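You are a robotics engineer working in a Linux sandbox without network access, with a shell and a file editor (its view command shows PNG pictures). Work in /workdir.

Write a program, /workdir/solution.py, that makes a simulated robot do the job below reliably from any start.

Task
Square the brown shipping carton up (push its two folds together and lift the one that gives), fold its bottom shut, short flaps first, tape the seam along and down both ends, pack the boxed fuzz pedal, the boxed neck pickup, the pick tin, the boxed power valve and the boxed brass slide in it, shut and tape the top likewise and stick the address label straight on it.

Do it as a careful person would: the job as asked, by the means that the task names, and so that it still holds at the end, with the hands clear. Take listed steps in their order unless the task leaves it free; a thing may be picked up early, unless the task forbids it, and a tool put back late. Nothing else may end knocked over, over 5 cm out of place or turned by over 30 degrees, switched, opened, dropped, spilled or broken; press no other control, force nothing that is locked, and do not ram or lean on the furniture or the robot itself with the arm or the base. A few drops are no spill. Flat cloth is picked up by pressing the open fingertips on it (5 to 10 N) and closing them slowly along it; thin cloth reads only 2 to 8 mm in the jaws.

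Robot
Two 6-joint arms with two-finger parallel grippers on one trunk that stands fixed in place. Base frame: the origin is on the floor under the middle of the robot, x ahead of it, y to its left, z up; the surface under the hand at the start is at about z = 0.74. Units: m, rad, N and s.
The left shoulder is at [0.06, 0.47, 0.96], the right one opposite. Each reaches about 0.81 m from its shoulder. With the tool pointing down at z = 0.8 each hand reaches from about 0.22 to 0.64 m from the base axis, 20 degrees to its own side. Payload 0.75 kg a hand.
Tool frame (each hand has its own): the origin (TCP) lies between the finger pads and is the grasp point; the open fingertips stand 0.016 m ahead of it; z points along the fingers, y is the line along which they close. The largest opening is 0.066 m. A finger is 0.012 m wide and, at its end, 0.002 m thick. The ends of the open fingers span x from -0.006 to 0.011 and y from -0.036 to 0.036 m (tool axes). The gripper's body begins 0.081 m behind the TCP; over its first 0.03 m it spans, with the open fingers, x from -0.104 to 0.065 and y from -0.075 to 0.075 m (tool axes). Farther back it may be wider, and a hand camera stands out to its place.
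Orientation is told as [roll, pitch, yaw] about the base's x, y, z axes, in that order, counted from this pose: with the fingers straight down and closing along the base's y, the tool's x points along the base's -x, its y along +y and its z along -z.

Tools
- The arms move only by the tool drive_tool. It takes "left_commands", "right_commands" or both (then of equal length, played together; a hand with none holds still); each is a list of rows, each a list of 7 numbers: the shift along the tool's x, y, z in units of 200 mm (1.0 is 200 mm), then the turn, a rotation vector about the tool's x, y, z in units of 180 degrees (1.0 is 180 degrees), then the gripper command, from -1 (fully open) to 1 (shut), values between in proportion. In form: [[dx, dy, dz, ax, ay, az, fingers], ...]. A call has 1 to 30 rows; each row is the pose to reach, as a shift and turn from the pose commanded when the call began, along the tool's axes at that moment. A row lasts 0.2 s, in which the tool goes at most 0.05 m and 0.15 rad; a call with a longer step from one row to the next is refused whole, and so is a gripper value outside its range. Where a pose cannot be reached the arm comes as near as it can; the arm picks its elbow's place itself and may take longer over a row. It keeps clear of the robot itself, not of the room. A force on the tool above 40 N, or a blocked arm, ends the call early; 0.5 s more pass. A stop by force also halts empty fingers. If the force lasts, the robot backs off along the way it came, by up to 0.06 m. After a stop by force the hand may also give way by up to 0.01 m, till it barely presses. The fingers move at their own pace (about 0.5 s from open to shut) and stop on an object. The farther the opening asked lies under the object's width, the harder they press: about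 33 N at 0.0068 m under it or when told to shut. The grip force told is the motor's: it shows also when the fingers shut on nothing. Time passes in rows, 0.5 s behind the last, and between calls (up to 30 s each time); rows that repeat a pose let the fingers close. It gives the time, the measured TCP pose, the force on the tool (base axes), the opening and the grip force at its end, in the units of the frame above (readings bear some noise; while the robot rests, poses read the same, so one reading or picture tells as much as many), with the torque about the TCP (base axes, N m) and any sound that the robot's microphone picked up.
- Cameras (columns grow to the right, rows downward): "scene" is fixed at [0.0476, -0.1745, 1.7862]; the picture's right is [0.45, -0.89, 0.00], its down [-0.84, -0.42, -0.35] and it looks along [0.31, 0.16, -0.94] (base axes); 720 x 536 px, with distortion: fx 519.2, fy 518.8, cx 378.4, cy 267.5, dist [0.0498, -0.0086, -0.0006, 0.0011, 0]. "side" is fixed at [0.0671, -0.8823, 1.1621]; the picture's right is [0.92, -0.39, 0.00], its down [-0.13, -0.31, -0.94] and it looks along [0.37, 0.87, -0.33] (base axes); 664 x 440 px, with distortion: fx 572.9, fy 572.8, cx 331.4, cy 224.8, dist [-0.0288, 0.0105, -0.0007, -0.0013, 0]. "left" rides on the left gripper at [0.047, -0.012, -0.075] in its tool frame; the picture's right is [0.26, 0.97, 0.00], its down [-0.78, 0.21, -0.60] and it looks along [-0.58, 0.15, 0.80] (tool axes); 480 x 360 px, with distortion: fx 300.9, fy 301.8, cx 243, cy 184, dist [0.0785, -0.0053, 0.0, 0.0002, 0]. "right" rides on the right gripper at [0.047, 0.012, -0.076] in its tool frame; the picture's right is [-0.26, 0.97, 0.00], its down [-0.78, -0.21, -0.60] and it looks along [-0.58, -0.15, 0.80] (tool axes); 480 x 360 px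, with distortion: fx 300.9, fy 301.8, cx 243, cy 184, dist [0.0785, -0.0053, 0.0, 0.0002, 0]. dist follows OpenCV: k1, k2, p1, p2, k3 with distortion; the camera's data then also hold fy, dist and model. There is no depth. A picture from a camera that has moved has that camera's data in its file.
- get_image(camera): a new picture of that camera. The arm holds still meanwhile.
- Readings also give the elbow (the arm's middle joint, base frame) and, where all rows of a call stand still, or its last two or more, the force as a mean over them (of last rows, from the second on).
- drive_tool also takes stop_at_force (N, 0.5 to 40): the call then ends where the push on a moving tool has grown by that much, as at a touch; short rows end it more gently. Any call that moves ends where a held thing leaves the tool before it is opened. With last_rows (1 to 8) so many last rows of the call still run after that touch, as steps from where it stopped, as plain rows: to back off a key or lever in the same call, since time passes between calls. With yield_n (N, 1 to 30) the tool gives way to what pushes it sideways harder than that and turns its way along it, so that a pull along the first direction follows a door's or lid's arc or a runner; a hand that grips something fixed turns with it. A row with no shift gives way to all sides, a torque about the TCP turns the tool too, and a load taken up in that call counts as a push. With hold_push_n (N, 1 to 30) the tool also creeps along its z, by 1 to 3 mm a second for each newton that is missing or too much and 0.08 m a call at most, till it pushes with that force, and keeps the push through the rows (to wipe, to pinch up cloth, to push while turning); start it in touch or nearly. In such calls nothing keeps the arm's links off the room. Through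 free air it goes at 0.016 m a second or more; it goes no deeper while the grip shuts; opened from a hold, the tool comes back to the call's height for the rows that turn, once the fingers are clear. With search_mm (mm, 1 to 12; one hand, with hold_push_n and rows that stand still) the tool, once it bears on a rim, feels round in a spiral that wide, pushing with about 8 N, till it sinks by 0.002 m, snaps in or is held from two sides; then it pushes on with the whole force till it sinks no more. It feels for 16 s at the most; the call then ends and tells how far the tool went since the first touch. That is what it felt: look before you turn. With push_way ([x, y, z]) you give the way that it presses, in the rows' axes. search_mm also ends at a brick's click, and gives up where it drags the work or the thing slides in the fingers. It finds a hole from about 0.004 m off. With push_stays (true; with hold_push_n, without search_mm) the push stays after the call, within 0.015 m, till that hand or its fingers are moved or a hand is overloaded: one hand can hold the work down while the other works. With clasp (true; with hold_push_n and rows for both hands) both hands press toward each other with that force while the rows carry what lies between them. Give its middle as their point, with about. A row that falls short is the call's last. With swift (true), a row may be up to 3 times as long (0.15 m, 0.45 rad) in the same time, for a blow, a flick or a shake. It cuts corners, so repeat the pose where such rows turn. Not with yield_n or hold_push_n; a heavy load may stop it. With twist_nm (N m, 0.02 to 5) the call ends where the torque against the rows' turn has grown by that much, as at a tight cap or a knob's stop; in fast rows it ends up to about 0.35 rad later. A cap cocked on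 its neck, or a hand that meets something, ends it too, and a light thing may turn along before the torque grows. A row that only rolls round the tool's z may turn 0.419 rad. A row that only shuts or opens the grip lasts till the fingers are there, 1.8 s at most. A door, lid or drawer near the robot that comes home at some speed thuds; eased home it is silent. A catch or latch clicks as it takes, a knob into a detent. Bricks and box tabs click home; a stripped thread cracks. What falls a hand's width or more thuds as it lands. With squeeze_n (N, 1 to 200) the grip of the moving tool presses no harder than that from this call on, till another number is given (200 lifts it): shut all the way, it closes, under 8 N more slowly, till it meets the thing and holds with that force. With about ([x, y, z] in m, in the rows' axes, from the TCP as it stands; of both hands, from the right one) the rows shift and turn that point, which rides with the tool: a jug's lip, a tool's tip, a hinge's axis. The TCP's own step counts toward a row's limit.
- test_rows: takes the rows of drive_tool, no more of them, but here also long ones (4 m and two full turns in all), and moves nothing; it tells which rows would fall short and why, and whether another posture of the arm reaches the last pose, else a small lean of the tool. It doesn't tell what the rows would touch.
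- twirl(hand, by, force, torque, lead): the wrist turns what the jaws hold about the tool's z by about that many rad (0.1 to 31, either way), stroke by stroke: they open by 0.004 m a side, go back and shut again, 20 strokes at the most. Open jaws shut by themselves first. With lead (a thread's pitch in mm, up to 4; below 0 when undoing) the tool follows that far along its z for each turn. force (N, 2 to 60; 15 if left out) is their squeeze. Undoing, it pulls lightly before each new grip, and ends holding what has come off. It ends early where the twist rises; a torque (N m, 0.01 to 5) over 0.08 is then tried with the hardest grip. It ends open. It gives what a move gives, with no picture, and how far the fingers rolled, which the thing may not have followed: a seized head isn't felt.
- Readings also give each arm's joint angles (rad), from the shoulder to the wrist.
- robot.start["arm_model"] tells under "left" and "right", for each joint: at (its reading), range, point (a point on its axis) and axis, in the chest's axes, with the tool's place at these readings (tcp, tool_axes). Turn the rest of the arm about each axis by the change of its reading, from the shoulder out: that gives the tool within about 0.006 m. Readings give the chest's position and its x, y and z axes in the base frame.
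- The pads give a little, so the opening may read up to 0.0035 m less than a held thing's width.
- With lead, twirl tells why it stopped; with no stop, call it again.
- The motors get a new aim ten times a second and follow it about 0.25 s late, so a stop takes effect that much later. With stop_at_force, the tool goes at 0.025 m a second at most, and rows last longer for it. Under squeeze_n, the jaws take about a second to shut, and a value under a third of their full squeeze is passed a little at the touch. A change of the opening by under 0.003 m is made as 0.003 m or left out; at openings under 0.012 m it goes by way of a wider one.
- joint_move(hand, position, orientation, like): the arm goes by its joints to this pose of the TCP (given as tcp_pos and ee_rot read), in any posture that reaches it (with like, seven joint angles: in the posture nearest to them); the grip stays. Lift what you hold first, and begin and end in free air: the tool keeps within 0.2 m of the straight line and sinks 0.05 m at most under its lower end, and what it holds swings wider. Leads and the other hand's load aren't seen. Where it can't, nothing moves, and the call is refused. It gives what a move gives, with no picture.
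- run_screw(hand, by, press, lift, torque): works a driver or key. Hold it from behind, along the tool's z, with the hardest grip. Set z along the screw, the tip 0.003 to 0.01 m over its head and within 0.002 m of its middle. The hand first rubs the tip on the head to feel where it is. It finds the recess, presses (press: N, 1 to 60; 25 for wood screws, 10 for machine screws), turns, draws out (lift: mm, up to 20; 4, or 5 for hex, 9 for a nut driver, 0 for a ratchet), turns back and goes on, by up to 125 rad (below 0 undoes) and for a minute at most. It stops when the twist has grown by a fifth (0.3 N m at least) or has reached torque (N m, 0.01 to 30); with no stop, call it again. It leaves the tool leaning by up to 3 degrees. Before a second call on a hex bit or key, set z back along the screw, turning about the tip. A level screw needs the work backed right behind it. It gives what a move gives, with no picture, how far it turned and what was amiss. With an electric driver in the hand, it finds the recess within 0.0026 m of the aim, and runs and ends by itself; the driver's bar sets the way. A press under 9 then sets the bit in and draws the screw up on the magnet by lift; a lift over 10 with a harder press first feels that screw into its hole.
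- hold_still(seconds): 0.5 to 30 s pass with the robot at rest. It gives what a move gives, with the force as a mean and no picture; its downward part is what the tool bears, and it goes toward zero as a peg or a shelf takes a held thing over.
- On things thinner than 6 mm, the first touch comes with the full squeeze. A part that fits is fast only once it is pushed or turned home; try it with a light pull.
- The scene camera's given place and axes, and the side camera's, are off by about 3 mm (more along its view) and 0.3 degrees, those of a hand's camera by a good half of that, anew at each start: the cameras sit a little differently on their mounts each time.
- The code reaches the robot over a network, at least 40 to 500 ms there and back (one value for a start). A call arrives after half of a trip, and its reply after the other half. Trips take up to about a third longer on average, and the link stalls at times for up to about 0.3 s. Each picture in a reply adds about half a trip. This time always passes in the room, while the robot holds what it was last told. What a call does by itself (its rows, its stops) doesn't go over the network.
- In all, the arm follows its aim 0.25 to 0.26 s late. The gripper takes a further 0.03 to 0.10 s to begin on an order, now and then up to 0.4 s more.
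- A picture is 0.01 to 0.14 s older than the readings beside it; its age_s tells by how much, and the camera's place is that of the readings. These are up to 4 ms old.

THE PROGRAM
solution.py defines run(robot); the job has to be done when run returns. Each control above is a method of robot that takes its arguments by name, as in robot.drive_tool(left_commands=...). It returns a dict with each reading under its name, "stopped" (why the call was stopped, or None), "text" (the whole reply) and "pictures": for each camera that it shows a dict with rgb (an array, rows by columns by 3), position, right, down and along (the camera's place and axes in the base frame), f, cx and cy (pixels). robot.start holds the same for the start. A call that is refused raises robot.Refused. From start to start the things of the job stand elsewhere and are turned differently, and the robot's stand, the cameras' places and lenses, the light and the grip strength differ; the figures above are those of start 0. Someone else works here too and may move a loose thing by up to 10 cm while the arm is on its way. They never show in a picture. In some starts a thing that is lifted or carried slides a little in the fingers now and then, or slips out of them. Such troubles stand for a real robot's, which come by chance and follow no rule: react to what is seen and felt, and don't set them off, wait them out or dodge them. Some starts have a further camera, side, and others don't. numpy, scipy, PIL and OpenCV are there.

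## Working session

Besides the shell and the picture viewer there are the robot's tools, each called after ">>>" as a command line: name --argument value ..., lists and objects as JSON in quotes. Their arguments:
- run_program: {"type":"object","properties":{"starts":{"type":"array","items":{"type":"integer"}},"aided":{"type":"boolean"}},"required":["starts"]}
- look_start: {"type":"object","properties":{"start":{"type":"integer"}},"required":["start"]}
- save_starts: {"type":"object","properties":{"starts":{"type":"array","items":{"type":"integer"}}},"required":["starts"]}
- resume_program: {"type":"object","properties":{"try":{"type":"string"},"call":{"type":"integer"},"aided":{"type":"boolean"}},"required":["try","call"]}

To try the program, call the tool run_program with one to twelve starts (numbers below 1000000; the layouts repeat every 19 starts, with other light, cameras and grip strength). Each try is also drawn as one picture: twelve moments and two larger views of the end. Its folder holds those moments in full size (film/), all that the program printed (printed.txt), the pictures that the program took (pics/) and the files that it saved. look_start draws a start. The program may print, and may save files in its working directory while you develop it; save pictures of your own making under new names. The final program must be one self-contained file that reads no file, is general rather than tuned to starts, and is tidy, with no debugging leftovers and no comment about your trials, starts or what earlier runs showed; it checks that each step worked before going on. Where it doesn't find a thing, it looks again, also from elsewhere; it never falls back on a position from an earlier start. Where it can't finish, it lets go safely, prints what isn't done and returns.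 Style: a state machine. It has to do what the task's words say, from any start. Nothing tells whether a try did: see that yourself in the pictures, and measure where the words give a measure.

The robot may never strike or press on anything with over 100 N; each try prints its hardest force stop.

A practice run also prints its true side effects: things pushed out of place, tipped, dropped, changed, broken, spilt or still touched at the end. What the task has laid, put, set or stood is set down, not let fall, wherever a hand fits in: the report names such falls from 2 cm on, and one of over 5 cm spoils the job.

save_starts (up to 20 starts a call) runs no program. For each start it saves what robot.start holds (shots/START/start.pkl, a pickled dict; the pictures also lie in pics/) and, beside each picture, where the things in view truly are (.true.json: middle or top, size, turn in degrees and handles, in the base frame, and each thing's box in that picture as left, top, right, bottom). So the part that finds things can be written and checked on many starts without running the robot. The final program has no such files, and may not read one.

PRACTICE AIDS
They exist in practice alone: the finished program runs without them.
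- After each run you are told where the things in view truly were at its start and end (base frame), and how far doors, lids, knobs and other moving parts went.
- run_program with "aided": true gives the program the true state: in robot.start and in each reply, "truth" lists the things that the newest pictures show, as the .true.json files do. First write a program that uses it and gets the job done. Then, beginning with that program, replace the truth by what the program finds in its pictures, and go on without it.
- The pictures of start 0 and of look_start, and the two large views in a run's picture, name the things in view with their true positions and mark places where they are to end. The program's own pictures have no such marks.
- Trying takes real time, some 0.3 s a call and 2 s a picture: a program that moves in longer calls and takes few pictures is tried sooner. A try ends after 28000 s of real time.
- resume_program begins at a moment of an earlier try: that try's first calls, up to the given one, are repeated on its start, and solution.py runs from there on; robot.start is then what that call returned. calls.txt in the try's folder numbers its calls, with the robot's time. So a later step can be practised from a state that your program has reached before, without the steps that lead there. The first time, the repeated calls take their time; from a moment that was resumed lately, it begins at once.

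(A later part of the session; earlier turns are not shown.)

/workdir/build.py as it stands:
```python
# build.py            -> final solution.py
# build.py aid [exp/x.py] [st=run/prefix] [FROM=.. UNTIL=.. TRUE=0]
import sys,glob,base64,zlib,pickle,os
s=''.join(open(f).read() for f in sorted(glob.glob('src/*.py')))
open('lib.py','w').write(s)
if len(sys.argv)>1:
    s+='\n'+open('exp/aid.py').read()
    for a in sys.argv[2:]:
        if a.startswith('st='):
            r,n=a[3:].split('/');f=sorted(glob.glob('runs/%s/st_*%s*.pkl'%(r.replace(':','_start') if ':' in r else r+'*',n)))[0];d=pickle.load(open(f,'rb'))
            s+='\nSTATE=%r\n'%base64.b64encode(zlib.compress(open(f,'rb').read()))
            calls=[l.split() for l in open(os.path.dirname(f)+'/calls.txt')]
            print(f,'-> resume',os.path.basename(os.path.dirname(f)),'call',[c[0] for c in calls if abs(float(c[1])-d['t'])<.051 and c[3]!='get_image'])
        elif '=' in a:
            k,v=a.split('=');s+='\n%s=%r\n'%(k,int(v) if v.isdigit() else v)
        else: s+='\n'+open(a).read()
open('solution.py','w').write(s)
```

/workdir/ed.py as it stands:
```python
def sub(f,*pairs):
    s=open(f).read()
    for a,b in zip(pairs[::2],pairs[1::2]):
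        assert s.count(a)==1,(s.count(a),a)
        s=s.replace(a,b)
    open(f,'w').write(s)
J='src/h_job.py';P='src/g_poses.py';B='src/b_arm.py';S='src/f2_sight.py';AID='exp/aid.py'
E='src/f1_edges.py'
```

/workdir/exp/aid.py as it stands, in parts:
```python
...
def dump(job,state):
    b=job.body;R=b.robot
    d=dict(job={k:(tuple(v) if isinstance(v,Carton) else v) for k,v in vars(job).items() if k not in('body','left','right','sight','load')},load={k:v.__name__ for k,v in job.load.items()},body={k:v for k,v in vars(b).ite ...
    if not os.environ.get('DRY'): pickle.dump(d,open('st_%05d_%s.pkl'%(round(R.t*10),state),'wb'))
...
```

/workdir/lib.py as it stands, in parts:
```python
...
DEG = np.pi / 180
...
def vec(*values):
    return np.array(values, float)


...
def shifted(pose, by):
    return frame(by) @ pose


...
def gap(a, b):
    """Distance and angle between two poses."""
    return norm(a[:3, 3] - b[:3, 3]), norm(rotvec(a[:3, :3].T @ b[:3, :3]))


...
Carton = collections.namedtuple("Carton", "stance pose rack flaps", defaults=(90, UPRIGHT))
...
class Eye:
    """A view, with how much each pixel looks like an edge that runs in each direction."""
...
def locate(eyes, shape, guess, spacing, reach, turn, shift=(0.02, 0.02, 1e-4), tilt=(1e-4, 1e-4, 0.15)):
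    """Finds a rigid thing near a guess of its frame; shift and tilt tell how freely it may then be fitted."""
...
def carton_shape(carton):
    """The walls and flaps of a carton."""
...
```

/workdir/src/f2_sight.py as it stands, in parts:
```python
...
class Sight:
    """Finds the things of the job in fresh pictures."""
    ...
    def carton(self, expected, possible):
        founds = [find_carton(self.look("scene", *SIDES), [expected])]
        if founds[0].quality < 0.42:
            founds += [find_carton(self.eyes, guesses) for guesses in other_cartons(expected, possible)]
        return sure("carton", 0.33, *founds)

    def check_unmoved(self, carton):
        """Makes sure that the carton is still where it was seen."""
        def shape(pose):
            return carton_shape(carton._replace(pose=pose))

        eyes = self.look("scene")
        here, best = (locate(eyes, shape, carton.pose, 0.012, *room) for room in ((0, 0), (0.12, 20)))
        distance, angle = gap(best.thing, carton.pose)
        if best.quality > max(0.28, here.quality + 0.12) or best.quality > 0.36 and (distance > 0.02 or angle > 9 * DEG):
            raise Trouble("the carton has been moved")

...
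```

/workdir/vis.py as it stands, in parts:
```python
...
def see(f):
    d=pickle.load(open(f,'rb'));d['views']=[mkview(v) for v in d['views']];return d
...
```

```bash
cd /workdir && cat src/f1_edges.py
```

```text
# ---------------------------------------------------------------- fitting shapes to the edges in pictures
# A shape is a list of solids, each a frame, a convex outline in its xy plane, and half its height.

TURNS = 12      # directions in which edges are told apart
Found = collections.namedtuple("Found", "score quality thing shifts")


def block(pose, half):
    return pose, np.array([(1, 1), (-1, 1), (-1, -1), (1, -1)]) * half[:2], half[2]


def disc(pose, radius, half_height):
    around = np.arange(20) * np.pi / 10
    return pose, radius * np.c_[np.cos(around), np.sin(around)], half_height


def edges_of(solids, spacing):
    """Points along the edges of a shape, and the way that the edge runs at each."""
    starts, ends = [], []
    for pose, outline, half in solids:
        upper, lower = (apply(pose, np.c_[outline, np.full(len(outline), z)]) for z in (half, -half))
        uprights = 4 if len(outline) == 4 else 0
        starts += [upper, lower, upper[:uprights]]
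        ends += [np.roll(upper, 1, 0), np.roll(lower, 1, 0), lower[:uprights]]
    starts, spans = np.vstack(starts), np.vstack(ends) - np.vstack(starts)
    counts = (np.linalg.norm(spans, axis=1) / spacing + 0.47).astype(int)
    edge = np.repeat(np.arange(len(counts)), counts)
    share = (np.arange(len(edge)) - (np.cumsum(counts) - counts)[edge] + 0.5) / counts[edge]
    return starts[edge] + spans[edge] * share[:, None], unit(spans[edge])


def unhidden(points, solids, origin):
    """Which points can be seen from a place, past the solids."""
    seen = np.ones(len(points), bool)
    for pose, outline, half in solids:
        sides = unit((outline - np.roll(outline, 1, 0))[:, ::-1] * (1, -1))
        normals = np.vstack([np.c_[sides, np.zeros(len(sides))], Z, -Z]) @ pose[:3, :3].T
        room = np.r_[(sides * outline).sum(1), half, half] - 0.0001 - normals @ (origin - pose[:3, 3])
        closing = (points - origin) @ normals.T + 1e-12
        crossed = room / closing
        seen &= np.where(closing < 0, crossed, 0).max(1) > np.where(closing > 0, crossed, 1).min(1).clip(None, 1)
    return seen


class Eye:
    """A view, with how much each pixel looks like an edge that runs in each direction."""

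    def __init__(self, view):
        self.view, self.origin = view, view.pose[:3, 3]
        shades = np.log(view.rgb.astype(np.float32) + 25)
        shades += shades - shades.mean(2, keepdims=True)
        u, v = np.meshgrid(np.arange(-8, 9), np.arange(-8, 9))
        maps = []
        for turn in np.arange(TURNS) * np.pi / TURNS:
            along, across = u * np.cos(turn) + v * np.sin(turn), v * np.cos(turn) - u * np.sin(turn)
            kernel = across * np.exp(-(along / 3.3) ** 2 / 2 - (across / 0.85) ** 2 / 2)
            maps.append(np.linalg.norm(cv2.filter2D(shades, -1, kernel / np.abs(kernel).sum()), axis=2))
        maps = np.dstack(maps)
        maps = (maps / (0.005 + cv2.GaussianBlur(maps.mean(2), (0, 0), 7))[..., None]) ** 2
        maps /= maps + 3.5
        self.maps = (maps - cv2.blur(maps, (29, 29)) / 2 - 0.08) * (view.free() > 0)[..., None]
        self.blurred = cv2.GaussianBlur(self.maps, (0, 0), 2.5)

    def trace(self, points, ways):
        """The pixels of points on edges, and the edges' normals and directions in the picture."""
        pixels = self.view.project(points)
        run = self.view.project(points + ways * 0.002) - pixels + 1e-9
        turn = np.rint(np.arctan2(run[..., 1], run[..., 0]) * TURNS / np.pi).astype(int) % TURNS
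        return pixels, unit(run[..., ::-1] * (1, -1)), turn

    def edginess(self, pixels, turn, blurred=False):
        rows, columns, _ = self.maps.shape
        u, v = (np.rint(pixels[..., k]).astype(int).clip(0, size - 1) for k, size in enumerate((columns, rows)))
        return (self.blurred if blurred else self.maps)[v, u, turn] * self.view.inside(pixels)


def match(eyes, shape, thing, spacing, shifts):
    """How well the pictures bear out a thing's edges: in all (score), and for each point in view (quality)."""
    solids, found = shape(thing), []
    points, ways = edges_of(solids, spacing)
    for eye, shift in zip(eyes, shifts):
        seen = unhidden(points, solids, eye.origin)
        pixels, normals, turn = eye.trace(points[seen], ways[seen])
        found += [v for v in np.max([eye.edginess(pixels + shift + normals * t, turn) for t in (-1, 0, 1)], 0) if v]
    return Found(sum(found) - 0.24 * len(found), sum(found) / max(len(found), len(points) / 6), thing, shifts)


def search(eyes, solids, spacing, about, reach, turn, count):
    """The likeliest few ways to slide a shape by up to a reach and turn it about a point, with their scores."""
    step = min(6 * norm(eye.origin - about) / eye.view.focal[0] for eye in eyes)
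    radius = np.linalg.norm((edges_of(solids, spacing)[0] - about)[:, :2], axis=1).mean()
    slides = level_grid(*[step * np.arange(-(reach // step), reach // step + 1)] * 2, 0)
    turns = np.linspace(-turn, turn, 2 * int(turn * radius / step / 1.3 + 0.5) + 1) * (turn * radius > step * 0.65)
    scores = np.zeros((len(turns), *slides.shape[:2]))
    for score, angle in zip(scores, turns):
        moved = [(turned(pose, Z * angle, about), *rest) for pose, *rest in solids]
        points, ways = edges_of(moved, spacing)
        for eye in eyes:
            seen = unhidden(points, moved, eye.origin)
            pixels = eye.view.project(points[seen] + slides[:, :, None])
            score += eye.edginess(pixels, eye.trace(points[seen], ways[seen])[2], True).sum(-1)
    return [(scores[k, i, j], shifted(turned(np.eye(4), Z * turns[k], about), slides[i, j]))
            for k, i, j in peaks(scores, 5, count)]


def peaks(values, size, count):
    found = np.argwhere(values == maximum_filter(values, size))
    return sorted(map(tuple, found), key=lambda index: -values[index])[:count]


def fit(eyes, shape, vary, spread, spacing):
    """Draws the thing vary(values) onto the edges near it; each picture may be off by a few pixels as a whole."""
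    count, spread = len(spread), np.r_[spread, [1.5] * 2 * len(eyes)]
    scaled, steps = np.zeros(len(spread)), np.linspace(-2.4, 2.4, 17)
    for reach in (4, 4, 3, 3, 2, 2, 1.5, 1.5, 1.5):
        values = scaled * spread
        solids = shape(vary(values[:count]))
        points, ways = edges_of(solids, spacing)
        varied = np.array([edges_of(shape(vary((values + by)[:count])), spacing)[0] for by in np.diag(spread / 100)[:count]])
        firmness, pull = np.eye(len(spread)), -scaled
        for k, eye in enumerate(eyes):
            seen, own = unhidden(points, solids, eye.origin), slice(count + 2 * k, count + 2 * k + 2)
            pixels, normals, turn = eye.trace(points[seen], ways[seen])
            slopes = np.zeros((len(spread), len(pixels)))
            slopes[:count] = ((eye.view.project(varied[:, seen]) - pixels) * normals).sum(-1) * 100
            slopes[own] = (normals * spread[own]).T
            across = pixels + values[own] + normals * (steps * reach)[:, None, None]
            odds = np.maximum(eye.edginess(across, turn), 0) ** 2 * np.exp(-steps ** 2 / 2)[:, None]
            weight = odds.sum(0) / (odds.sum(0) + 0.2) / (2 * reach) ** 2
            firmness += slopes * weight @ slopes.T
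            pull += slopes * weight @ (steps * reach @ odds / (odds.sum(0) + 1e-9))
        scaled = scaled + 1.4 * np.linalg.solve(firmness, pull)
    values = scaled * spread
    return match(eyes, shape, vary(values[:count]), spacing, values[count:].reshape(-1, 2))


def best_of(founds):
    return max(founds, key=lambda found: found.score)


def locate(eyes, shape, guess, spacing, reach, turn, shift=(0.02, 0.02, 1e-4), tilt=(1e-4, 1e-4, 0.15)):
    """Finds a rigid thing near a guess of its frame; shift and tilt tell how freely it may then be fitted."""
    def refine(seed):
        return fit(eyes, shape, lambda values: seed @ nudge(values), (*shift, *tilt), spacing)

    moves = search(eyes, shape(guess), 2 * spacing, guess[:3, 3], reach, turn * DEG, 5)
    return best_of(refine(move @ guess) for _, move in moves)
```

```bash
cd /workdir && export OMP_NUM_THREADS=1 && grep -n -B6 -A4 "has been moved" runs/099_start51/log.txt | cut -c1-200 | head -50; cat vis.py; ls runs/099_start51/see_*check* | tr '\n' ' '
```

```text
234-  *carton bottom [ 0.38  -0.034] 3 r88 [90 90 90] q 0.42
235-  *tape_on True q
236-== lay_down 410.0
237-252  424.9 tip_over:1365 | l[0.47  0.153 1.092] e[ 1 -1  0] F[-1 -1  1] g0.0658 | r[ 0.563 -0.221  1.146] e[1 1 0] F[-4  0 -1] g0.0660  
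238-253  427.2 tip_over:1365 | l[0.408 0.163 1.062] e[ 0 -1  1] F[-1  1  2] g0.0658 | r[ 0.433 -0.226  1.061] e[3 0 0] F[-4  1  1] g0.0660  
239-254  428.7 tip_over:1367 | l[0.409 0.115 0.963] e[-1 -3  2] F[-3  2  2] g0.0658 | r[ 0.428 -0.179  0.962] e[1 3 1] F[0 1 1] g0.0660  
240:  *check_unmoved !! the carton has been moved q 0.38 0.39
241:TROUBLE the carton has been moved [('lay_down', 1390), ('tip_over', 1368)]
242-  @ 257  backB=90 backW=93 frontB=90 leftB=90 leftW=87 rightB=90 rightW=87 | [0.306, -0.034, 0.861] -87.0 90
243-== recover 428.7
244-258  432.1 recover:1238 | l[0.41  0.115 0.963] e[ 1 -1  0] F[-3  1  1] g0.0658  
245-259  433.8 recover:1239 | l[0.42  0.163 0.969] e[ 4 -1 -4] F[ 5 -1 -2] g0.0658  
--
253-  *carton bottom [ 0.38  -0.034] 3 r88 [90 90 90] q 0.42
254-  *tape_on True q
255-== lay_down 451.2
256-269  460.4 tip_over:1365 | l[0.491 0.154 1.099] e[ 4 -1 -4] F[-1 -1  2] g0.0658 | r[ 0.576 -0.229  1.151] e[ 2  2 -4] F[-4  0 -1] g0.0660  
257-270  462.9 tip_over:1365 | l[0.411 0.164 1.059] e[ 3  0 -2] F[ 0 -1  1] g0.0658 | r[ 0.429 -0.226  1.059] e[ 0  1 -2] F[-3  0  0] g0.0660  
258-271  464.4 tip_over:1367 | l[0.412 0.123 0.962] e[1 4 1] F[-4  2  1] g0.0658 | r[ 0.425 -0.183  0.959] e[-2 -1 -2] F[ 2 -1  2] g0.0660  
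259:  *check_unmoved !! the carton has been moved q 0.38 0.39
260:TROUBLE the carton has been moved [('lay_down', 1390), ('tip_over', 1368)]
261-  @ 274  backB=90 backW=93 frontB=90 leftB=90 leftW=87 rightB=90 rightW=87 | [0.306, -0.034, 0.861] -87.0 90
262-== recover 464.4
263-275  467.7 recover:1238 | l[0.412 0.122 0.961] e[ 1 -1  0] F[-3  2  2] g0.0658  
264-276  469.4 recover:1239 | l[0.42  0.165 0.966] e[ 2 -6 -5] F[ 4 -1 -3] g0.0658  
--
275-  *carton bottom [ 0.38  -0.034] 3 r88 [90 90 90] q 0.42
276-  *tape_on True q
277-== lay_down 489.6
278-289  498.9 tip_over:1365 | l[0.488 0.155 1.105] e[1 0 3] F[ 0 -1  1] g0.0658 | r[ 0.574 -0.23   1.15 ] e[ 0  1 -5] F[-5  1 -1] g0.0660  
279-290  501.5 tip_over:1365 | l[0.41  0.164 1.063] e[2 0 2] F[ 1 -1  2] g0.0658 | r[ 0.429 -0.224  1.059] e[ 0  3 -2] F[-6  0 -1] g0.0660  
280-291  503.1 tip_over:1367 | l[0.41  0.118 0.962] e[-1  0  1] F[-3  3  1] g0.0658 | r[ 0.426 -0.181  0.96 ] e[-1  1 -1] F[1 0 2] g0.0660  
281:  *check_unmoved !! the carton has been moved q 0.38 0.38
282:TROUBLE the carton has been moved [('lay_down', 1390), ('tip_over', 1368)]
283-  @ 294  backB=90 backW=93 frontB=90 leftB=90 leftW=87 rightB=90 rightW=87 | [0.306, -0.034, 0.861] -87.0 90
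284-== recover 503.1
285-295  506.4 recover:1238 | l[0.41  0.118 0.962] e[0 0 0] F[-2  2  1] g0.0658  
286-296  508.1 recover:1239 | l[0.419 0.164 0.968] e[ 2 -3 -4] F[ 4 -2 -2] g0.0658  
# helpers for offline vision work
import pickle,glob,sys,os,json,time
from lib import *
import lib
np.set_printoptions(precision=3,suppress=True,linewidth=200)
def mkview(d):
    v=View.__new__(View);vars(v).update(d);return v
def see(f):
    d=pickle.load(open(f,'rb'));d['views']=[mkview(v) for v in d['views']];return d
def patch(v,c,r=.17,size=330,img=None):
    p=v.project(np.array(c));s=v.focal[0]*r/norm(v.pose[:3,3]-c);k=size/2/s
    M=np.array([[k,0,size/2-k*p[0]],[0,k,size/2-k*p[1]]]);return cv2.warpAffine(v.rgb if img is None else img,M,(size,size),flags=cv2.INTER_CUBIC),M
def sheet(ims,cols,f='v/a.png'):
    h=max(i.shape[0] for i in ims);w=max(i.shape[1] for i in ims);S=np.zeros((h*((len(ims)+cols-1)//cols),w*cols,3),np.uint8)
    for k,i in enumerate(ims): S[k//cols*h:k//cols*h+i.shape[0],k%cols*w:k%cols*w+i.shape[1]]=i
    cv2.imwrite(f,S[...,::-1])
if os.path.exists('v/a.png'): os.remove('v/a.png')
_a=open('exp/aid.py').read();exec(_a[_a.index('def body_of'):_a.index('# ---- real Sight')])
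def truec(d): return true_carton(d['truth'],guessc(d))
def guessc(d): g=Carton(*d['guess']);return g._replace(flaps=tuple(g.flaps[:3]))
def overlay(v,solids,c,r=.2,size=400,spacing=.006,shift=0,col=(0,255,255),img=None):
    im,M=patch(v,np.array(c),r,size,img);P,W=edges_of(solids,spacing);s=unhidden(P,solids,v.pose[:3,3]);p=(v.project(P[s])+shift)@M[:,:2].T+M[:,2]
    for q in p: 
        if abs(q).max()<2000: cv2.circle(im,(int(q[0]*8),int(q[1]*8)),5,col,-1,cv2.LINE_AA,3)
    return im
NAMES=dict(pickup='boxed neck pickup',slide='boxed brass slide',pedal='boxed fuzz pedal',valve='boxed power valve',tin='pick tin')
def trueg(T,n):
    o=T.get(NAMES[n]);return o and flat_frame(*o['centre'][:2],o['foot_top_z'][1],o['yaw']*DEG)
runs/099_start51/see_00500_check_unmoved.pkl runs/099_start51/see_00680_check_unmoved.pkl runs/099_start51/see_01225_check_unmoved.pkl runs/099_start51/see_01559_check_unmoved.pkl runs/099_start51/see_02155_check_unmoved.pkl runs/099_start51/see_02393_check_unmoved.pkl runs/099_start51/see_03941_check_unmoved.pkl runs/099_start51/see_04287_check_unmoved.pkl runs/099_start51/see_04644_check_unmoved.pkl runs/099_start51/see_05031_check_unmoved.pkl runs/099_start51/see_05448_check_unmoved.pkl runs/099_start51/see_05813_check_unmoved.pkl runs/099_start51/see_06136_check_unmoved.pkl runs/099_start51/see_06505_check_unmoved.pkl runs/099_start51/see_06961_check_unmoved.pkl runs/099_start51/see_07431_check_unmoved.pkl runs/099_start51/see_07861_check_unmoved.pkl runs/099_start51/see_08219_check_unmoved.pkl runs/099_start51/see_08438_check_unmoved.pkl runs/099_start51/see_09074_check_unmoved.pkl runs/099_start51/see_09322_check_unmoved.pkl runs/099_start51/see_11170_check_unmoved.pkl 
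```

```bash
cd /workdir && export OMP_NUM_THREADS=1 && cat > ev8.py <<'E'
# check_unmoved: true and simulated moves
from vis import *
rng=np.random.default_rng(0);rows=[]
fs=sorted(glob.glob('runs/099*/see_*_check_unmoved.pkl'))
fs=[f for k,f in enumerate(fs) if k%3==0 or 'start51/see_04' in f]
for f in fs:
    d=see(f);eyes=[Eye(v) for v in d['views']];c=Carton(*d['guess'][0])
    shape=lambda pose: carton_shape(c._replace(pose=pose))
    for mv in (0,.025,.05):
        a=rng.uniform(0,7);P=shifted(c.pose,mv*vec(np.cos(a),np.sin(a),0))
        here,best=(locate(eyes,shape,P,.012,*room) for room in((0,0),(.12,20)))
        dd,an=gap(best.thing,P);rows.append((mv,here.quality,best.quality,dd,an/DEG,gap(best.thing,c.pose)[0],f[5:26],c.stance))
pickle.dump(rows,open('v/ev8.pkl','wb'))
for mv in (0,.025,.05):
    R=[r for r in rows if r[0]==mv];print('move',mv,len(R))
    if mv==0: [print('  %.2f %.2f d%.3f a%.0f err%.3f'%r[1:6],*r[6:]) for r in R if r[3]>.008 or r[4]>3]
    else: print(' by q',sum(r[2]>max(.28,r[1]+.12) for r in R),'either',sum(r[2]>max(.28,r[1]+.12) or r[2]>.36 and (r[3]>.02 or r[4]>9) for r in R),'dist only',sum(r[2]>.28 and r[3]>.02 for r in R))
E
time python3 ev8.py
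```

```text
move 0 60
  0.30 0.29 d0.010 a1 err0.010 099_start40/see_10407 top
  0.38 0.39 d0.073 a1 err0.073 099_start51/see_04287 bottom
  0.38 0.39 d0.072 a0 err0.072 099_start51/see_04644 bottom
  0.38 0.38 d0.073 a0 err0.073 099_start51/see_05031 bottom
move 0.025 60
 by q 36 either 58 dist only 60
move 0.05 60
 by q 59 either 59 dist only 60
real	2m36.846s
user	2m26.518s
sys	0m0.950s
```

```bash
cd /workdir && export OMP_NUM_THREADS=1 && python3 - <<'E'
from ed import *
sub('src/f2_sight.py','''        here, best = (locate(eyes, shape, carton.pose, 0.012, *room) for room in ((0, 0), (0.12, 20)))
        distance, angle = gap(best.thing, carton.pose)
        if best.quality > max(0.28, here.quality + 0.12) or best.quality > 0.36 and (distance > 0.02 or angle > 9 * DEG):
''','''        near, far = (locate(eyes, shape, carton.pose, 0.012, *room) for room in ((0, 0), (0.12, 20)))
        found = far if far.quality > near.quality + 0.07 else near
        distance, angle = gap(found.thing, carton.pose)
        if found.quality > 0.28 and (distance > 0.016 or angle > 8 * DEG):
''')
E
python3 build.py; cat > ev8.py <<'E'
# check_unmoved: true and simulated moves
from vis import *
rng=np.random.default_rng(0)
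fs=sorted(sum((glob.glob('runs/%s*/see_*_check_unmoved.pkl'%r) for r in sys.argv[1:]),[]));n=collections.Counter()
for k,f in enumerate(fs):
    d=see(f);eyes=[Eye(v) for v in d['views']];c=Carton(*d['guess'][0]);s=Sight(None);s.look=lambda *a:eyes
    for mv in (0,)+((.022,.04,.09)[k%9//3],)*(k%3==0):
        a=rng.uniform(0,7);n[mv,'all']+=1
        try: s.check_unmoved(c._replace(pose=shifted(c.pose,mv*vec(np.cos(a),np.sin(a),0))))
        except Trouble:
            n[mv,'alarm']+=1
            if mv==0: print('false',f)
print(sorted(n.items()))
E
time python3 ev8.py 099; awk 'length>120{print FILENAME":"FNR": "length}' src/*
```

```text
[((0, 'all'), 172), ((0.022, 'alarm'), 20), ((0.022, 'all'), 20), ((0.04, 'alarm'), 19), ((0.04, 'all'), 19), ((0.09, 'alarm'), 18), ((0.09, 'all'), 19)]
src/f1_edges.py:121: 125
src/f2_sight.py:39: 121
src/f2_sight.py:72: 121
src/f2_sight.py:191: 122
src/h_job.py:15: 122
src/h_job.py:233: 121
src/h_job.py:238: 123
src/h_job.py:361: 121
src/h_job.py:369: 122
src/h_job.py:373: 121
src/h_job.py:378: 122
src/h_job.py:381: 129
src/h_job.py:504: 127
src/i_run.py:3: 161
real	3m51.702s
user	3m45.488s
sys	0m0.924s
```

```bash
cd /workdir && cat src/a_geom.py src/g_poses.py src/c_view.py src/d_calib.py
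```

```text
import collections
import contextlib
import itertools
import re

import cv2
import numpy as np
from scipy.ndimage import maximum_filter
from scipy.optimize import least_squares
from scipy.spatial.transform import Rotation

TABLE = 0.74
X, Y, Z = np.eye(3)
DEG = np.pi / 180
SIDES = ("left", "right")


class Trouble(Exception):
    """A step did not work out."""


class OutOfReach(Trouble):
    """An arm cannot get to a pose."""


class Unseen(Trouble):
    """A thing was not found in the pictures."""


# ---------------------------------------------------------------- geometry

def vec(*values):
    return np.array(values, float)


def unit(v):
    return np.asarray(v, float) / np.linalg.norm(v, axis=-1, keepdims=True)


def norm(v):
    return float(np.linalg.norm(v))


def wrap(angle, period=2 * np.pi):
    return (angle + period / 2) % period - period / 2


def rot(v):
    angle = norm(v)
    if angle < 1e-12:
        return np.eye(3)
    x, y, z = np.asarray(v) / angle
    k = np.array([[0, -z, y], [z, 0, -x], [-y, x, 0]])
    return np.eye(3) + np.sin(angle) * k + (1 - np.cos(angle)) * k @ k


def rotvec(matrix):
    return Rotation.from_matrix(matrix).as_rotvec()


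def frame(origin=(0, 0, 0), axes=np.eye(3)):
    pose = np.eye(4)
    pose[:3, :3], pose[:3, 3] = axes, origin
    return pose


def flat_frame(x, y, z, yaw):
    return frame((x, y, z), rot(Z * yaw))


def yaw_of(pose):
    return np.arctan2(pose[1, 0], pose[0, 0])


def inv(pose):
    return frame(-pose[:3, :3].T @ pose[:3, 3], pose[:3, :3].T)


def apply(pose, points):
    return np.asarray(points, float) @ pose[:3, :3].T + pose[:3, 3]


def shifted(pose, by):
    return frame(by) @ pose


def turned(pose, by, about):
    return frame(about - rot(by) @ about, rot(by)) @ pose


def blend(a, b, t):
    turn = rotvec(b[:3, :3] @ a[:3, :3].T)
    return frame(a[:3, 3] + t * (b[:3, 3] - a[:3, 3]), rot(turn * t) @ a[:3, :3])


def gap(a, b):
    """Distance and angle between two poses."""
    return norm(a[:3, 3] - b[:3, 3]), norm(rotvec(a[:3, :3].T @ b[:3, :3]))


def tool(point, along, closing, ahead=0.0):
    """The tool pose that has the place `ahead` of the TCP at `point`."""
    z = unit(along)
    y = unit(closing - z * np.dot(closing, z))
    return frame(point - z * ahead, np.column_stack([np.cross(y, z), y, z]))



# ---------------------------------------------------------------- hand poses, in the frames of the things

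def leaning(toward, lean, closing, point=(0, 0, 0)):
    """A hand with its fingertips at a point and its wrist leaning by some degrees toward a side."""
    return tool(np.array(point, float), -Z * np.cos(lean * DEG) - toward * np.sin(lean * DEG), closing, TIP)


def touching(hand, normal):
    """Moves a hand off a face so far that the rim of its fingertips just touches."""
    return shifted(hand, normal * (np.abs(normal @ hand[:3, :3]) @ (0.006, 0.002, 0)))


def flap_point(hinge, outward, angle, radius, lift=0.0):
    """A point on the outer face of a flap that is folded in by some degrees, and the normal there."""
    cos, sin = np.cos(angle * DEG), np.sin(angle * DEG)
    normal = outward * cos + Z * sin
    return hinge + radius * (Z * cos - outward * sin) + normal * (BOARD + lift), normal


def at_fold(y, z, lean, opening=0.0):
    """A hand whose right fingertip is at a fold of the flat carton."""
    hand = leaning(Y, lean, Y, (0, y, z))
    return shifted(hand, hand[:3, 1] * opening / 2)


def on_short_flap(sign, angle, lift=0.0):
    """The left (1) or right (-1) hand on its short flap, with the flat of a fingertip."""
    point, normal = flap_point(vec(0.008, sign * LONG, -0.004), sign * Y, angle, 0.055 - angle / 8000, lift)
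    return touching(leaning(sign * Y, np.interp(angle, (50, 100), (30, 38)), Y, point), normal)


def spanning(angle, lift=0.0):
    """The open left hand with one finger on the left short flap; once that is flat, the other meets the right one."""
    point, _ = flap_point(vec(-0.02, LONG, -0.004), Y, angle, np.interp(angle, (60, 98), (0.058, 0.068)), lift)
    toward = vec(-15, np.interp(angle, (0, 90), (22, 2)), 0)
    hand = leaning(unit(toward), norm(toward), Y, point + Z * 0.001)
    return shifted(hand, -hand[:3, 1] * OPENING / 2)


def on_long_flap(sign, angle, lift=0.0):
    """The right hand on the far (1) or near (-1) long flap."""
    taper = max(0, 0.012 * np.sin((18 - angle) * DEG))
    point, normal = flap_point(vec(sign * WIDE, -0.04, 0), sign * X, angle, 0.058 - max(0, angle) / 15000, lift + taper)
    return touching(leaning(-Y, 38, X, point), normal)


def inside_long_flap(sign, angle, lift=0.0):
    """The left (1) or right (-1) hand on the inner face of the far or near long flap."""
    point, normal = flap_point(sign * WIDE * X, sign * X, angle, 0.058, -2 * BOARD - lift)
    return touching(leaning(sign * Y, 33, -sign * X, point), -normal)


def at_corners(carton, diagonal, wide=0.0, back=0.0):
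    """Both hands, 0.04 m open, round two opposite upright edges of a standing carton."""
    hands = []
    for sign in (1, -1):
        out = sign * unit(diagonal * carton[:3, 0] + carton[:3, 1])
        corner = apply(carton, (sign * diagonal * (WIDE + BOARD), sign * (LONG + BOARD), -0.022))
        hand = leaning(unit(out / 2 + sign * Y), 25, diagonal * sign * np.cross(Z, out), corner + out * (wide - 0.015))
        hands.append(hand @ frame((0, 0, -back)))
    return hands


def prongs(point, roll, tilt, out):
    """Both hands with their open fingertips on the carton's ends."""
    hands = []
    for sign in (1, -1):
        hand = touching(leaning(sign * Y, 90 - tilt, sign * X, point + sign * Y * (LONG + BOARD + out)), sign * Y)
        hands.append(turned(hand, Y * roll * DEG, point))
    return hands


GUN_GRIP = leaning(X, 4, -Y, (-0.047, -0.018, -0.023))


def gun_grip(twist):
    """The right hand on the handle of a gun that has twisted in the jaws."""
    return turned(GUN_GRIP, -Z * twist, GUN_GRIP[:3, 3])


def gun_on_nose(share):
    """The tape gun on its way from lying flat (0) to standing on its roller (1), so that it cannot droop."""
    axes = rot(-Z * 18 * DEG * share ** 2) @ rot(Y * 45 * DEG * share ** 0.8) @ rot(X * 74 * DEG * share ** 1.2)
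    rim = ROLLER - Z * GUN_HEIGHT
    return frame(rim - axes @ rim + Z * (ROLLER_RADIUS - 0.003) * norm(axes[2, :2]), axes)


def taping(roller, y, z, pitch, cant=0.0):
    """The tape gun with its roller in the plane of the seam and its nose pitched down."""
    nose = -Z * np.sin(pitch * DEG) - Y * np.cos(pitch * DEG)
    axes = rot(Y * cant * DEG) @ np.column_stack([nose, np.cross(-X, nose), -X])
    return frame(vec(0, y, z) - axes @ roller, axes)


def on_good(name):
    """The left hand round one of the goods; near the carton's ends it leans toward the middle."""
    along = PACKING[name][1]
    return leaning(-np.sign(along) * Y, (abs(along) - 0.025) / 0.11 / DEG, np.sign(along) * X, (0, 0, -0.015))


def at_label(y, z, pitch, opening=0.0):
    """The right hand from the side at the label's free end, its lower fingertip at y and z."""
    hand = tool(vec(-0.034, y, z), vec(-0.05, np.cos(pitch * DEG), -np.sin(pitch * DEG)), Z, TIP)
    return shifted(hand, hand[:3, 1] * opening / 2)


def on_label(along, lift=0.0):
    """The left hand's fingertips on the label."""
    toward = vec(-0.6, 0.8, 0)
    return touching(leaning(toward, 30, np.cross(toward, Z), (along, 0, lift)), Z)


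def under_label(angle, opening):
    """The right hand with the label's edge on its lower finger, the label tipped about its other edge."""
    edge = vec(1 - 2 * np.cos(angle * DEG), 2 * np.sin(angle * DEG)) * LABEL[1] / 2
    return at_label(*(edge + 0.016 * vec(np.cos(42 * DEG), -np.sin(42 * DEG))), 42, opening)

# ---------------------------------------------------------------- cameras

class View:
    """A picture with its camera's calibrated pose."""

    def __init__(self, picture, camera, body):
        self.camera = camera
        self.rgb = np.ascontiguousarray(picture["rgb"])
        self.focal = vec(picture["f"], picture.get("fy", picture["f"]))
        self.centre = vec(picture["cx"], picture["cy"])
        self.dist = np.array(picture.get("dist", np.zeros(5)), float)
        self.given = camera_pose(picture)
        if camera in SIDES:
            arm = body.arms[camera]
            self.on_tool, self.opening = arm.camera, arm.opening
            self.q = arm.solve(self.given @ inv(arm.camera), arm.q)[0]
        self.place(body)

    def place(self, body):
        if self.camera in SIDES:
            arm = body.arms[self.camera]
            self.pose = arm.forward(self.q + arm.offset) @ self.on_tool @ arm.mount
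        else:
            self.pose = self.given @ body.scene_fix if self.camera == "scene" else self.given

    def project(self, points):
        local = apply(inv(self.pose), points)
        depth = np.maximum(local[..., 2], 1e-3)
        x, y = np.clip(local[..., 0] / depth, -2, 2), np.clip(local[..., 1] / depth, -2, 2)
        k1, k2, p1, p2, _ = self.dist
        r = x * x + y * y
        scale = 1 + k1 * r + k2 * r * r
        bent = np.stack([x * scale + 2 * p1 * x * y + p2 * (r + 2 * x * x),
                         y * scale + p1 * (r + 2 * y * y) + 2 * p2 * x * y], -1)
        return bent * self.focal + self.centre

    def local_rays(self, pixels):
        plain = ((np.asarray(pixels, float) - self.centre) / self.focal).reshape(-1, 1, 2)
        plain = cv2.undistortPoints(plain, np.eye(3), self.dist).reshape(-1, 2)
        return unit(np.c_[plain, np.ones(len(plain))])

    def on_level(self, pixels, height):
        rays = self.local_rays(pixels) @ self.pose[:3, :3].T
        return self.pose[:3, 3] + rays * (height - self.pose[2, 3]) / rays[:, 2:]

    def inside(self, pixels, margin=2):
        size = np.array(self.rgb.shape[1::-1])
        return ((pixels >= margin) & (pixels <= size - 1 - margin)).all(-1)

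    def free(self):
        """Mask of the pixels that the hand's own fingers leave free."""
        mask = np.full(self.rgb.shape[:2], 255, np.uint8)
        if self.camera in SIDES:
            to_base = self.pose @ inv(self.on_tool)
            for sign in (1, -1):
                outline = [(x, sign * (self.opening / 2 + y), z)
                           for z, xs, ys in ((0.017, (-0.005, 0.01), (-0.001, 0.004)),
                                             (-0.01, (-0.013, 0.018), (0, 0.012)),
                                             (-0.05, (-0.026, 0.03), (0.002, 0.025)))
                           for x in xs for y in ys]
                hull = cv2.convexHull(self.project(apply(to_base, outline)).astype(np.int32))
                cv2.fillConvexPoly(mask, hull, 0)
            mask = cv2.erode(mask, np.ones((11, 11), np.uint8))
        return mask

    def tints(self):
        """Red and blue against green, and with less weight green against the picture's light parts (logarithms)."""
        red, green, blue = cv2.split(np.log(cv2.GaussianBlur(self.rgb, (3, 3), 0).astype(np.float32) + 8))
        return np.dstack([red - green, blue - green, (green - np.percentile(green, 85)) / 4])

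    def shows(self, points):
        return self.inside(self.project(points)) & (self.sample(points, self.free()) > 0)

    def sample(self, points, image=None):
        """The picture's values at a grid of points."""
        pixels = self.project(points).astype(np.float32)
        return cv2.remap(self.rgb if image is None else image, pixels[..., 0], pixels[..., 1], cv2.INTER_LINEAR)


def level_grid(xs, ys, height):
    x, y = np.meshgrid(xs, ys, indexing="ij")
    return np.stack([x, y, np.full_like(x, height)], -1)


# ---------------------------------------------------------------- calibration

def features(view):
    """SIFT rays and descriptors, of the picture itself and of its view from straight above."""
    grey = cv2.createCLAHE(2.0, (4, 4)).apply(cv2.cvtColor(view.rgb, cv2.COLOR_RGB2GRAY))
    sift = cv2.SIFT_create(700, contrastThreshold=0.025, enable_precise_upscale=True)
    grid = level_grid(np.arange(0.15, 0.85, 0.0012), np.arange(-0.65, 0.7, 0.0012), TABLE + 0.03)
    mask = cv2.erode(view.sample(grid, view.free()), np.ones((5, 5), np.uint8))
    found = []
    for image, free, rectified in ((grey, view.free(), False), (view.sample(grid, grey), mask, True)):
        keys, descriptors = sift.detectAndCompute(image, free)
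        if len(keys) < 2:
            found.append((np.zeros((0, 3)), np.zeros((0, 128), np.float32)))
            continue
        pixels = np.array([key.pt for key in keys])
        if rectified:
            pixels = view.project(grid[0, 0] + 0.0012 * np.c_[pixels[:, ::-1], np.zeros(len(keys))])
        found.append((view.local_rays(pixels), np.sqrt(descriptors / descriptors.sum(1, keepdims=True))))
    return found


def crossing(origin_a, ray_a, origin_b, ray_b):
    """Where two rays pass each other, how far they miss, and their lengths up to there."""
    normal, base = np.cross(ray_a, ray_b), origin_b - origin_a
    square = np.maximum((normal ** 2).sum(-1), 1e-6)
    far_a = (np.cross(base, ray_b) * normal).sum(-1) / square
    far_b = (np.cross(base, ray_a) * normal).sum(-1) / square
    point = (origin_a + ray_a * far_a[:, None] + origin_b + ray_b * far_b[:, None]) / 2
    return point, (base * normal).sum(-1) / np.sqrt(square), far_a, far_b


def match_views(views):
    """Pairs of rays from two views that show the same spot of the bench."""
    found = [features(view) for view in views]
    pairs = []
    for (i, a), (j, b) in itertools.combinations(enumerate(views), 2):
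        for (rays_a, desc_a), (rays_b, desc_b) in zip(found[i], found[j]):
            if min(len(rays_a), len(rays_b)) < 2:
                continue
            distance = np.sqrt(np.maximum(2 - 2 * desc_a @ desc_b.T, 0))
            two = np.partition(distance, 1, axis=1)[:, :2]
            best = distance.argmin(1)
            keep = (two[:, 0] < 0.82 * two[:, 1]) & (distance.argmin(0)[best] == np.arange(len(best)))
            ra, rb = rays_a[keep], rays_b[best[keep]]
            wa, wb = ra @ a.pose[:3, :3].T, rb @ b.pose[:3, :3].T
            point, miss, far_a, far_b = crossing(a.pose[:3, 3], wa, b.pose[:3, 3], wb)
            good = ((np.abs(miss) < 0.06) & (np.minimum(far_a, far_b) > 0.1) & ((wa * wb).sum(1) < 0.99)
                    & (np.abs(point - (0.5, 0, 0.85)) < (0.4, 0.8, 0.22)).all(1))
            pairs += [(i, j, *u, *v) for u, v in zip(ra[good][:40], rb[good][:40])]
    return np.array(pairs).reshape(-1, 8)


def nudge(values):
    return frame(values[:3], rot(values[3:]))


def calibrate(body, views):
    """Finds the joints' zero errors and the cameras' mounting errors from overlapping pictures."""
    pairs = match_views(views)
    if len(pairs) < 100:
        raise Unseen("the cameras do not see the bench")
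    first, second = pairs[:, 0].astype(int), pairs[:, 1].astype(int)
    per_arm = [1.8 * DEG] * 6 + [0.0012] * 3 + [0.2 * DEG] * 3
    spread = np.array(per_arm * 2 + [0.0025, 0.0025, 0.004] + [0.3 * DEG] * 3)

    def misses(scaled):
        values = scaled * spread
        for arm, own in zip(body.arms.values(), (values[:12], values[12:24])):
            arm.offset, arm.mount = own[:6], nudge(own[6:])
        body.scene_fix = nudge(values[24:])
        for view in views:
            view.place(body)
        poses = np.array([view.pose for view in views])
        a, b = poses[first], poses[second]
        _, miss, far_a, far_b = crossing(a[:, :3, 3], np.einsum("nij,nj->ni", a[:, :3, :3], pairs[:, 2:5]),
                                         b[:, :3, 3], np.einsum("nij,nj->ni", b[:, :3, :3], pairs[:, 5:]))
        return miss / np.hypot(np.clip(far_a, 0.2, 0.6), np.clip(far_b, 0.2, 0.6))

    before = {side: arm.offset.copy() for side, arm in body.arms.items()}
    scaled = np.zeros(len(spread))
    for scale in (0.03, 0.015, 0.008, 0.004, 0.003, 0.003):
        weight = 0.35 / scale / np.sqrt(1 + (misses(scaled) / scale) ** 4)
        scaled = least_squares(lambda s: np.r_[weight * misses(s), s], scaled, max_nfev=3, diff_step=1e-4).x
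    agreed = np.abs(misses(scaled)) < 0.006
    for side, arm in body.arms.items():
        arm.aim_q = arm.aim_q + arm.offset - before[side]
    cameras = np.array([view.camera for view in views])
    if min((agreed & ((cameras[first] == side) | (cameras[second] == side))).sum() for side in SIDES) < 200:
        raise Unseen("the cameras do not agree")
```

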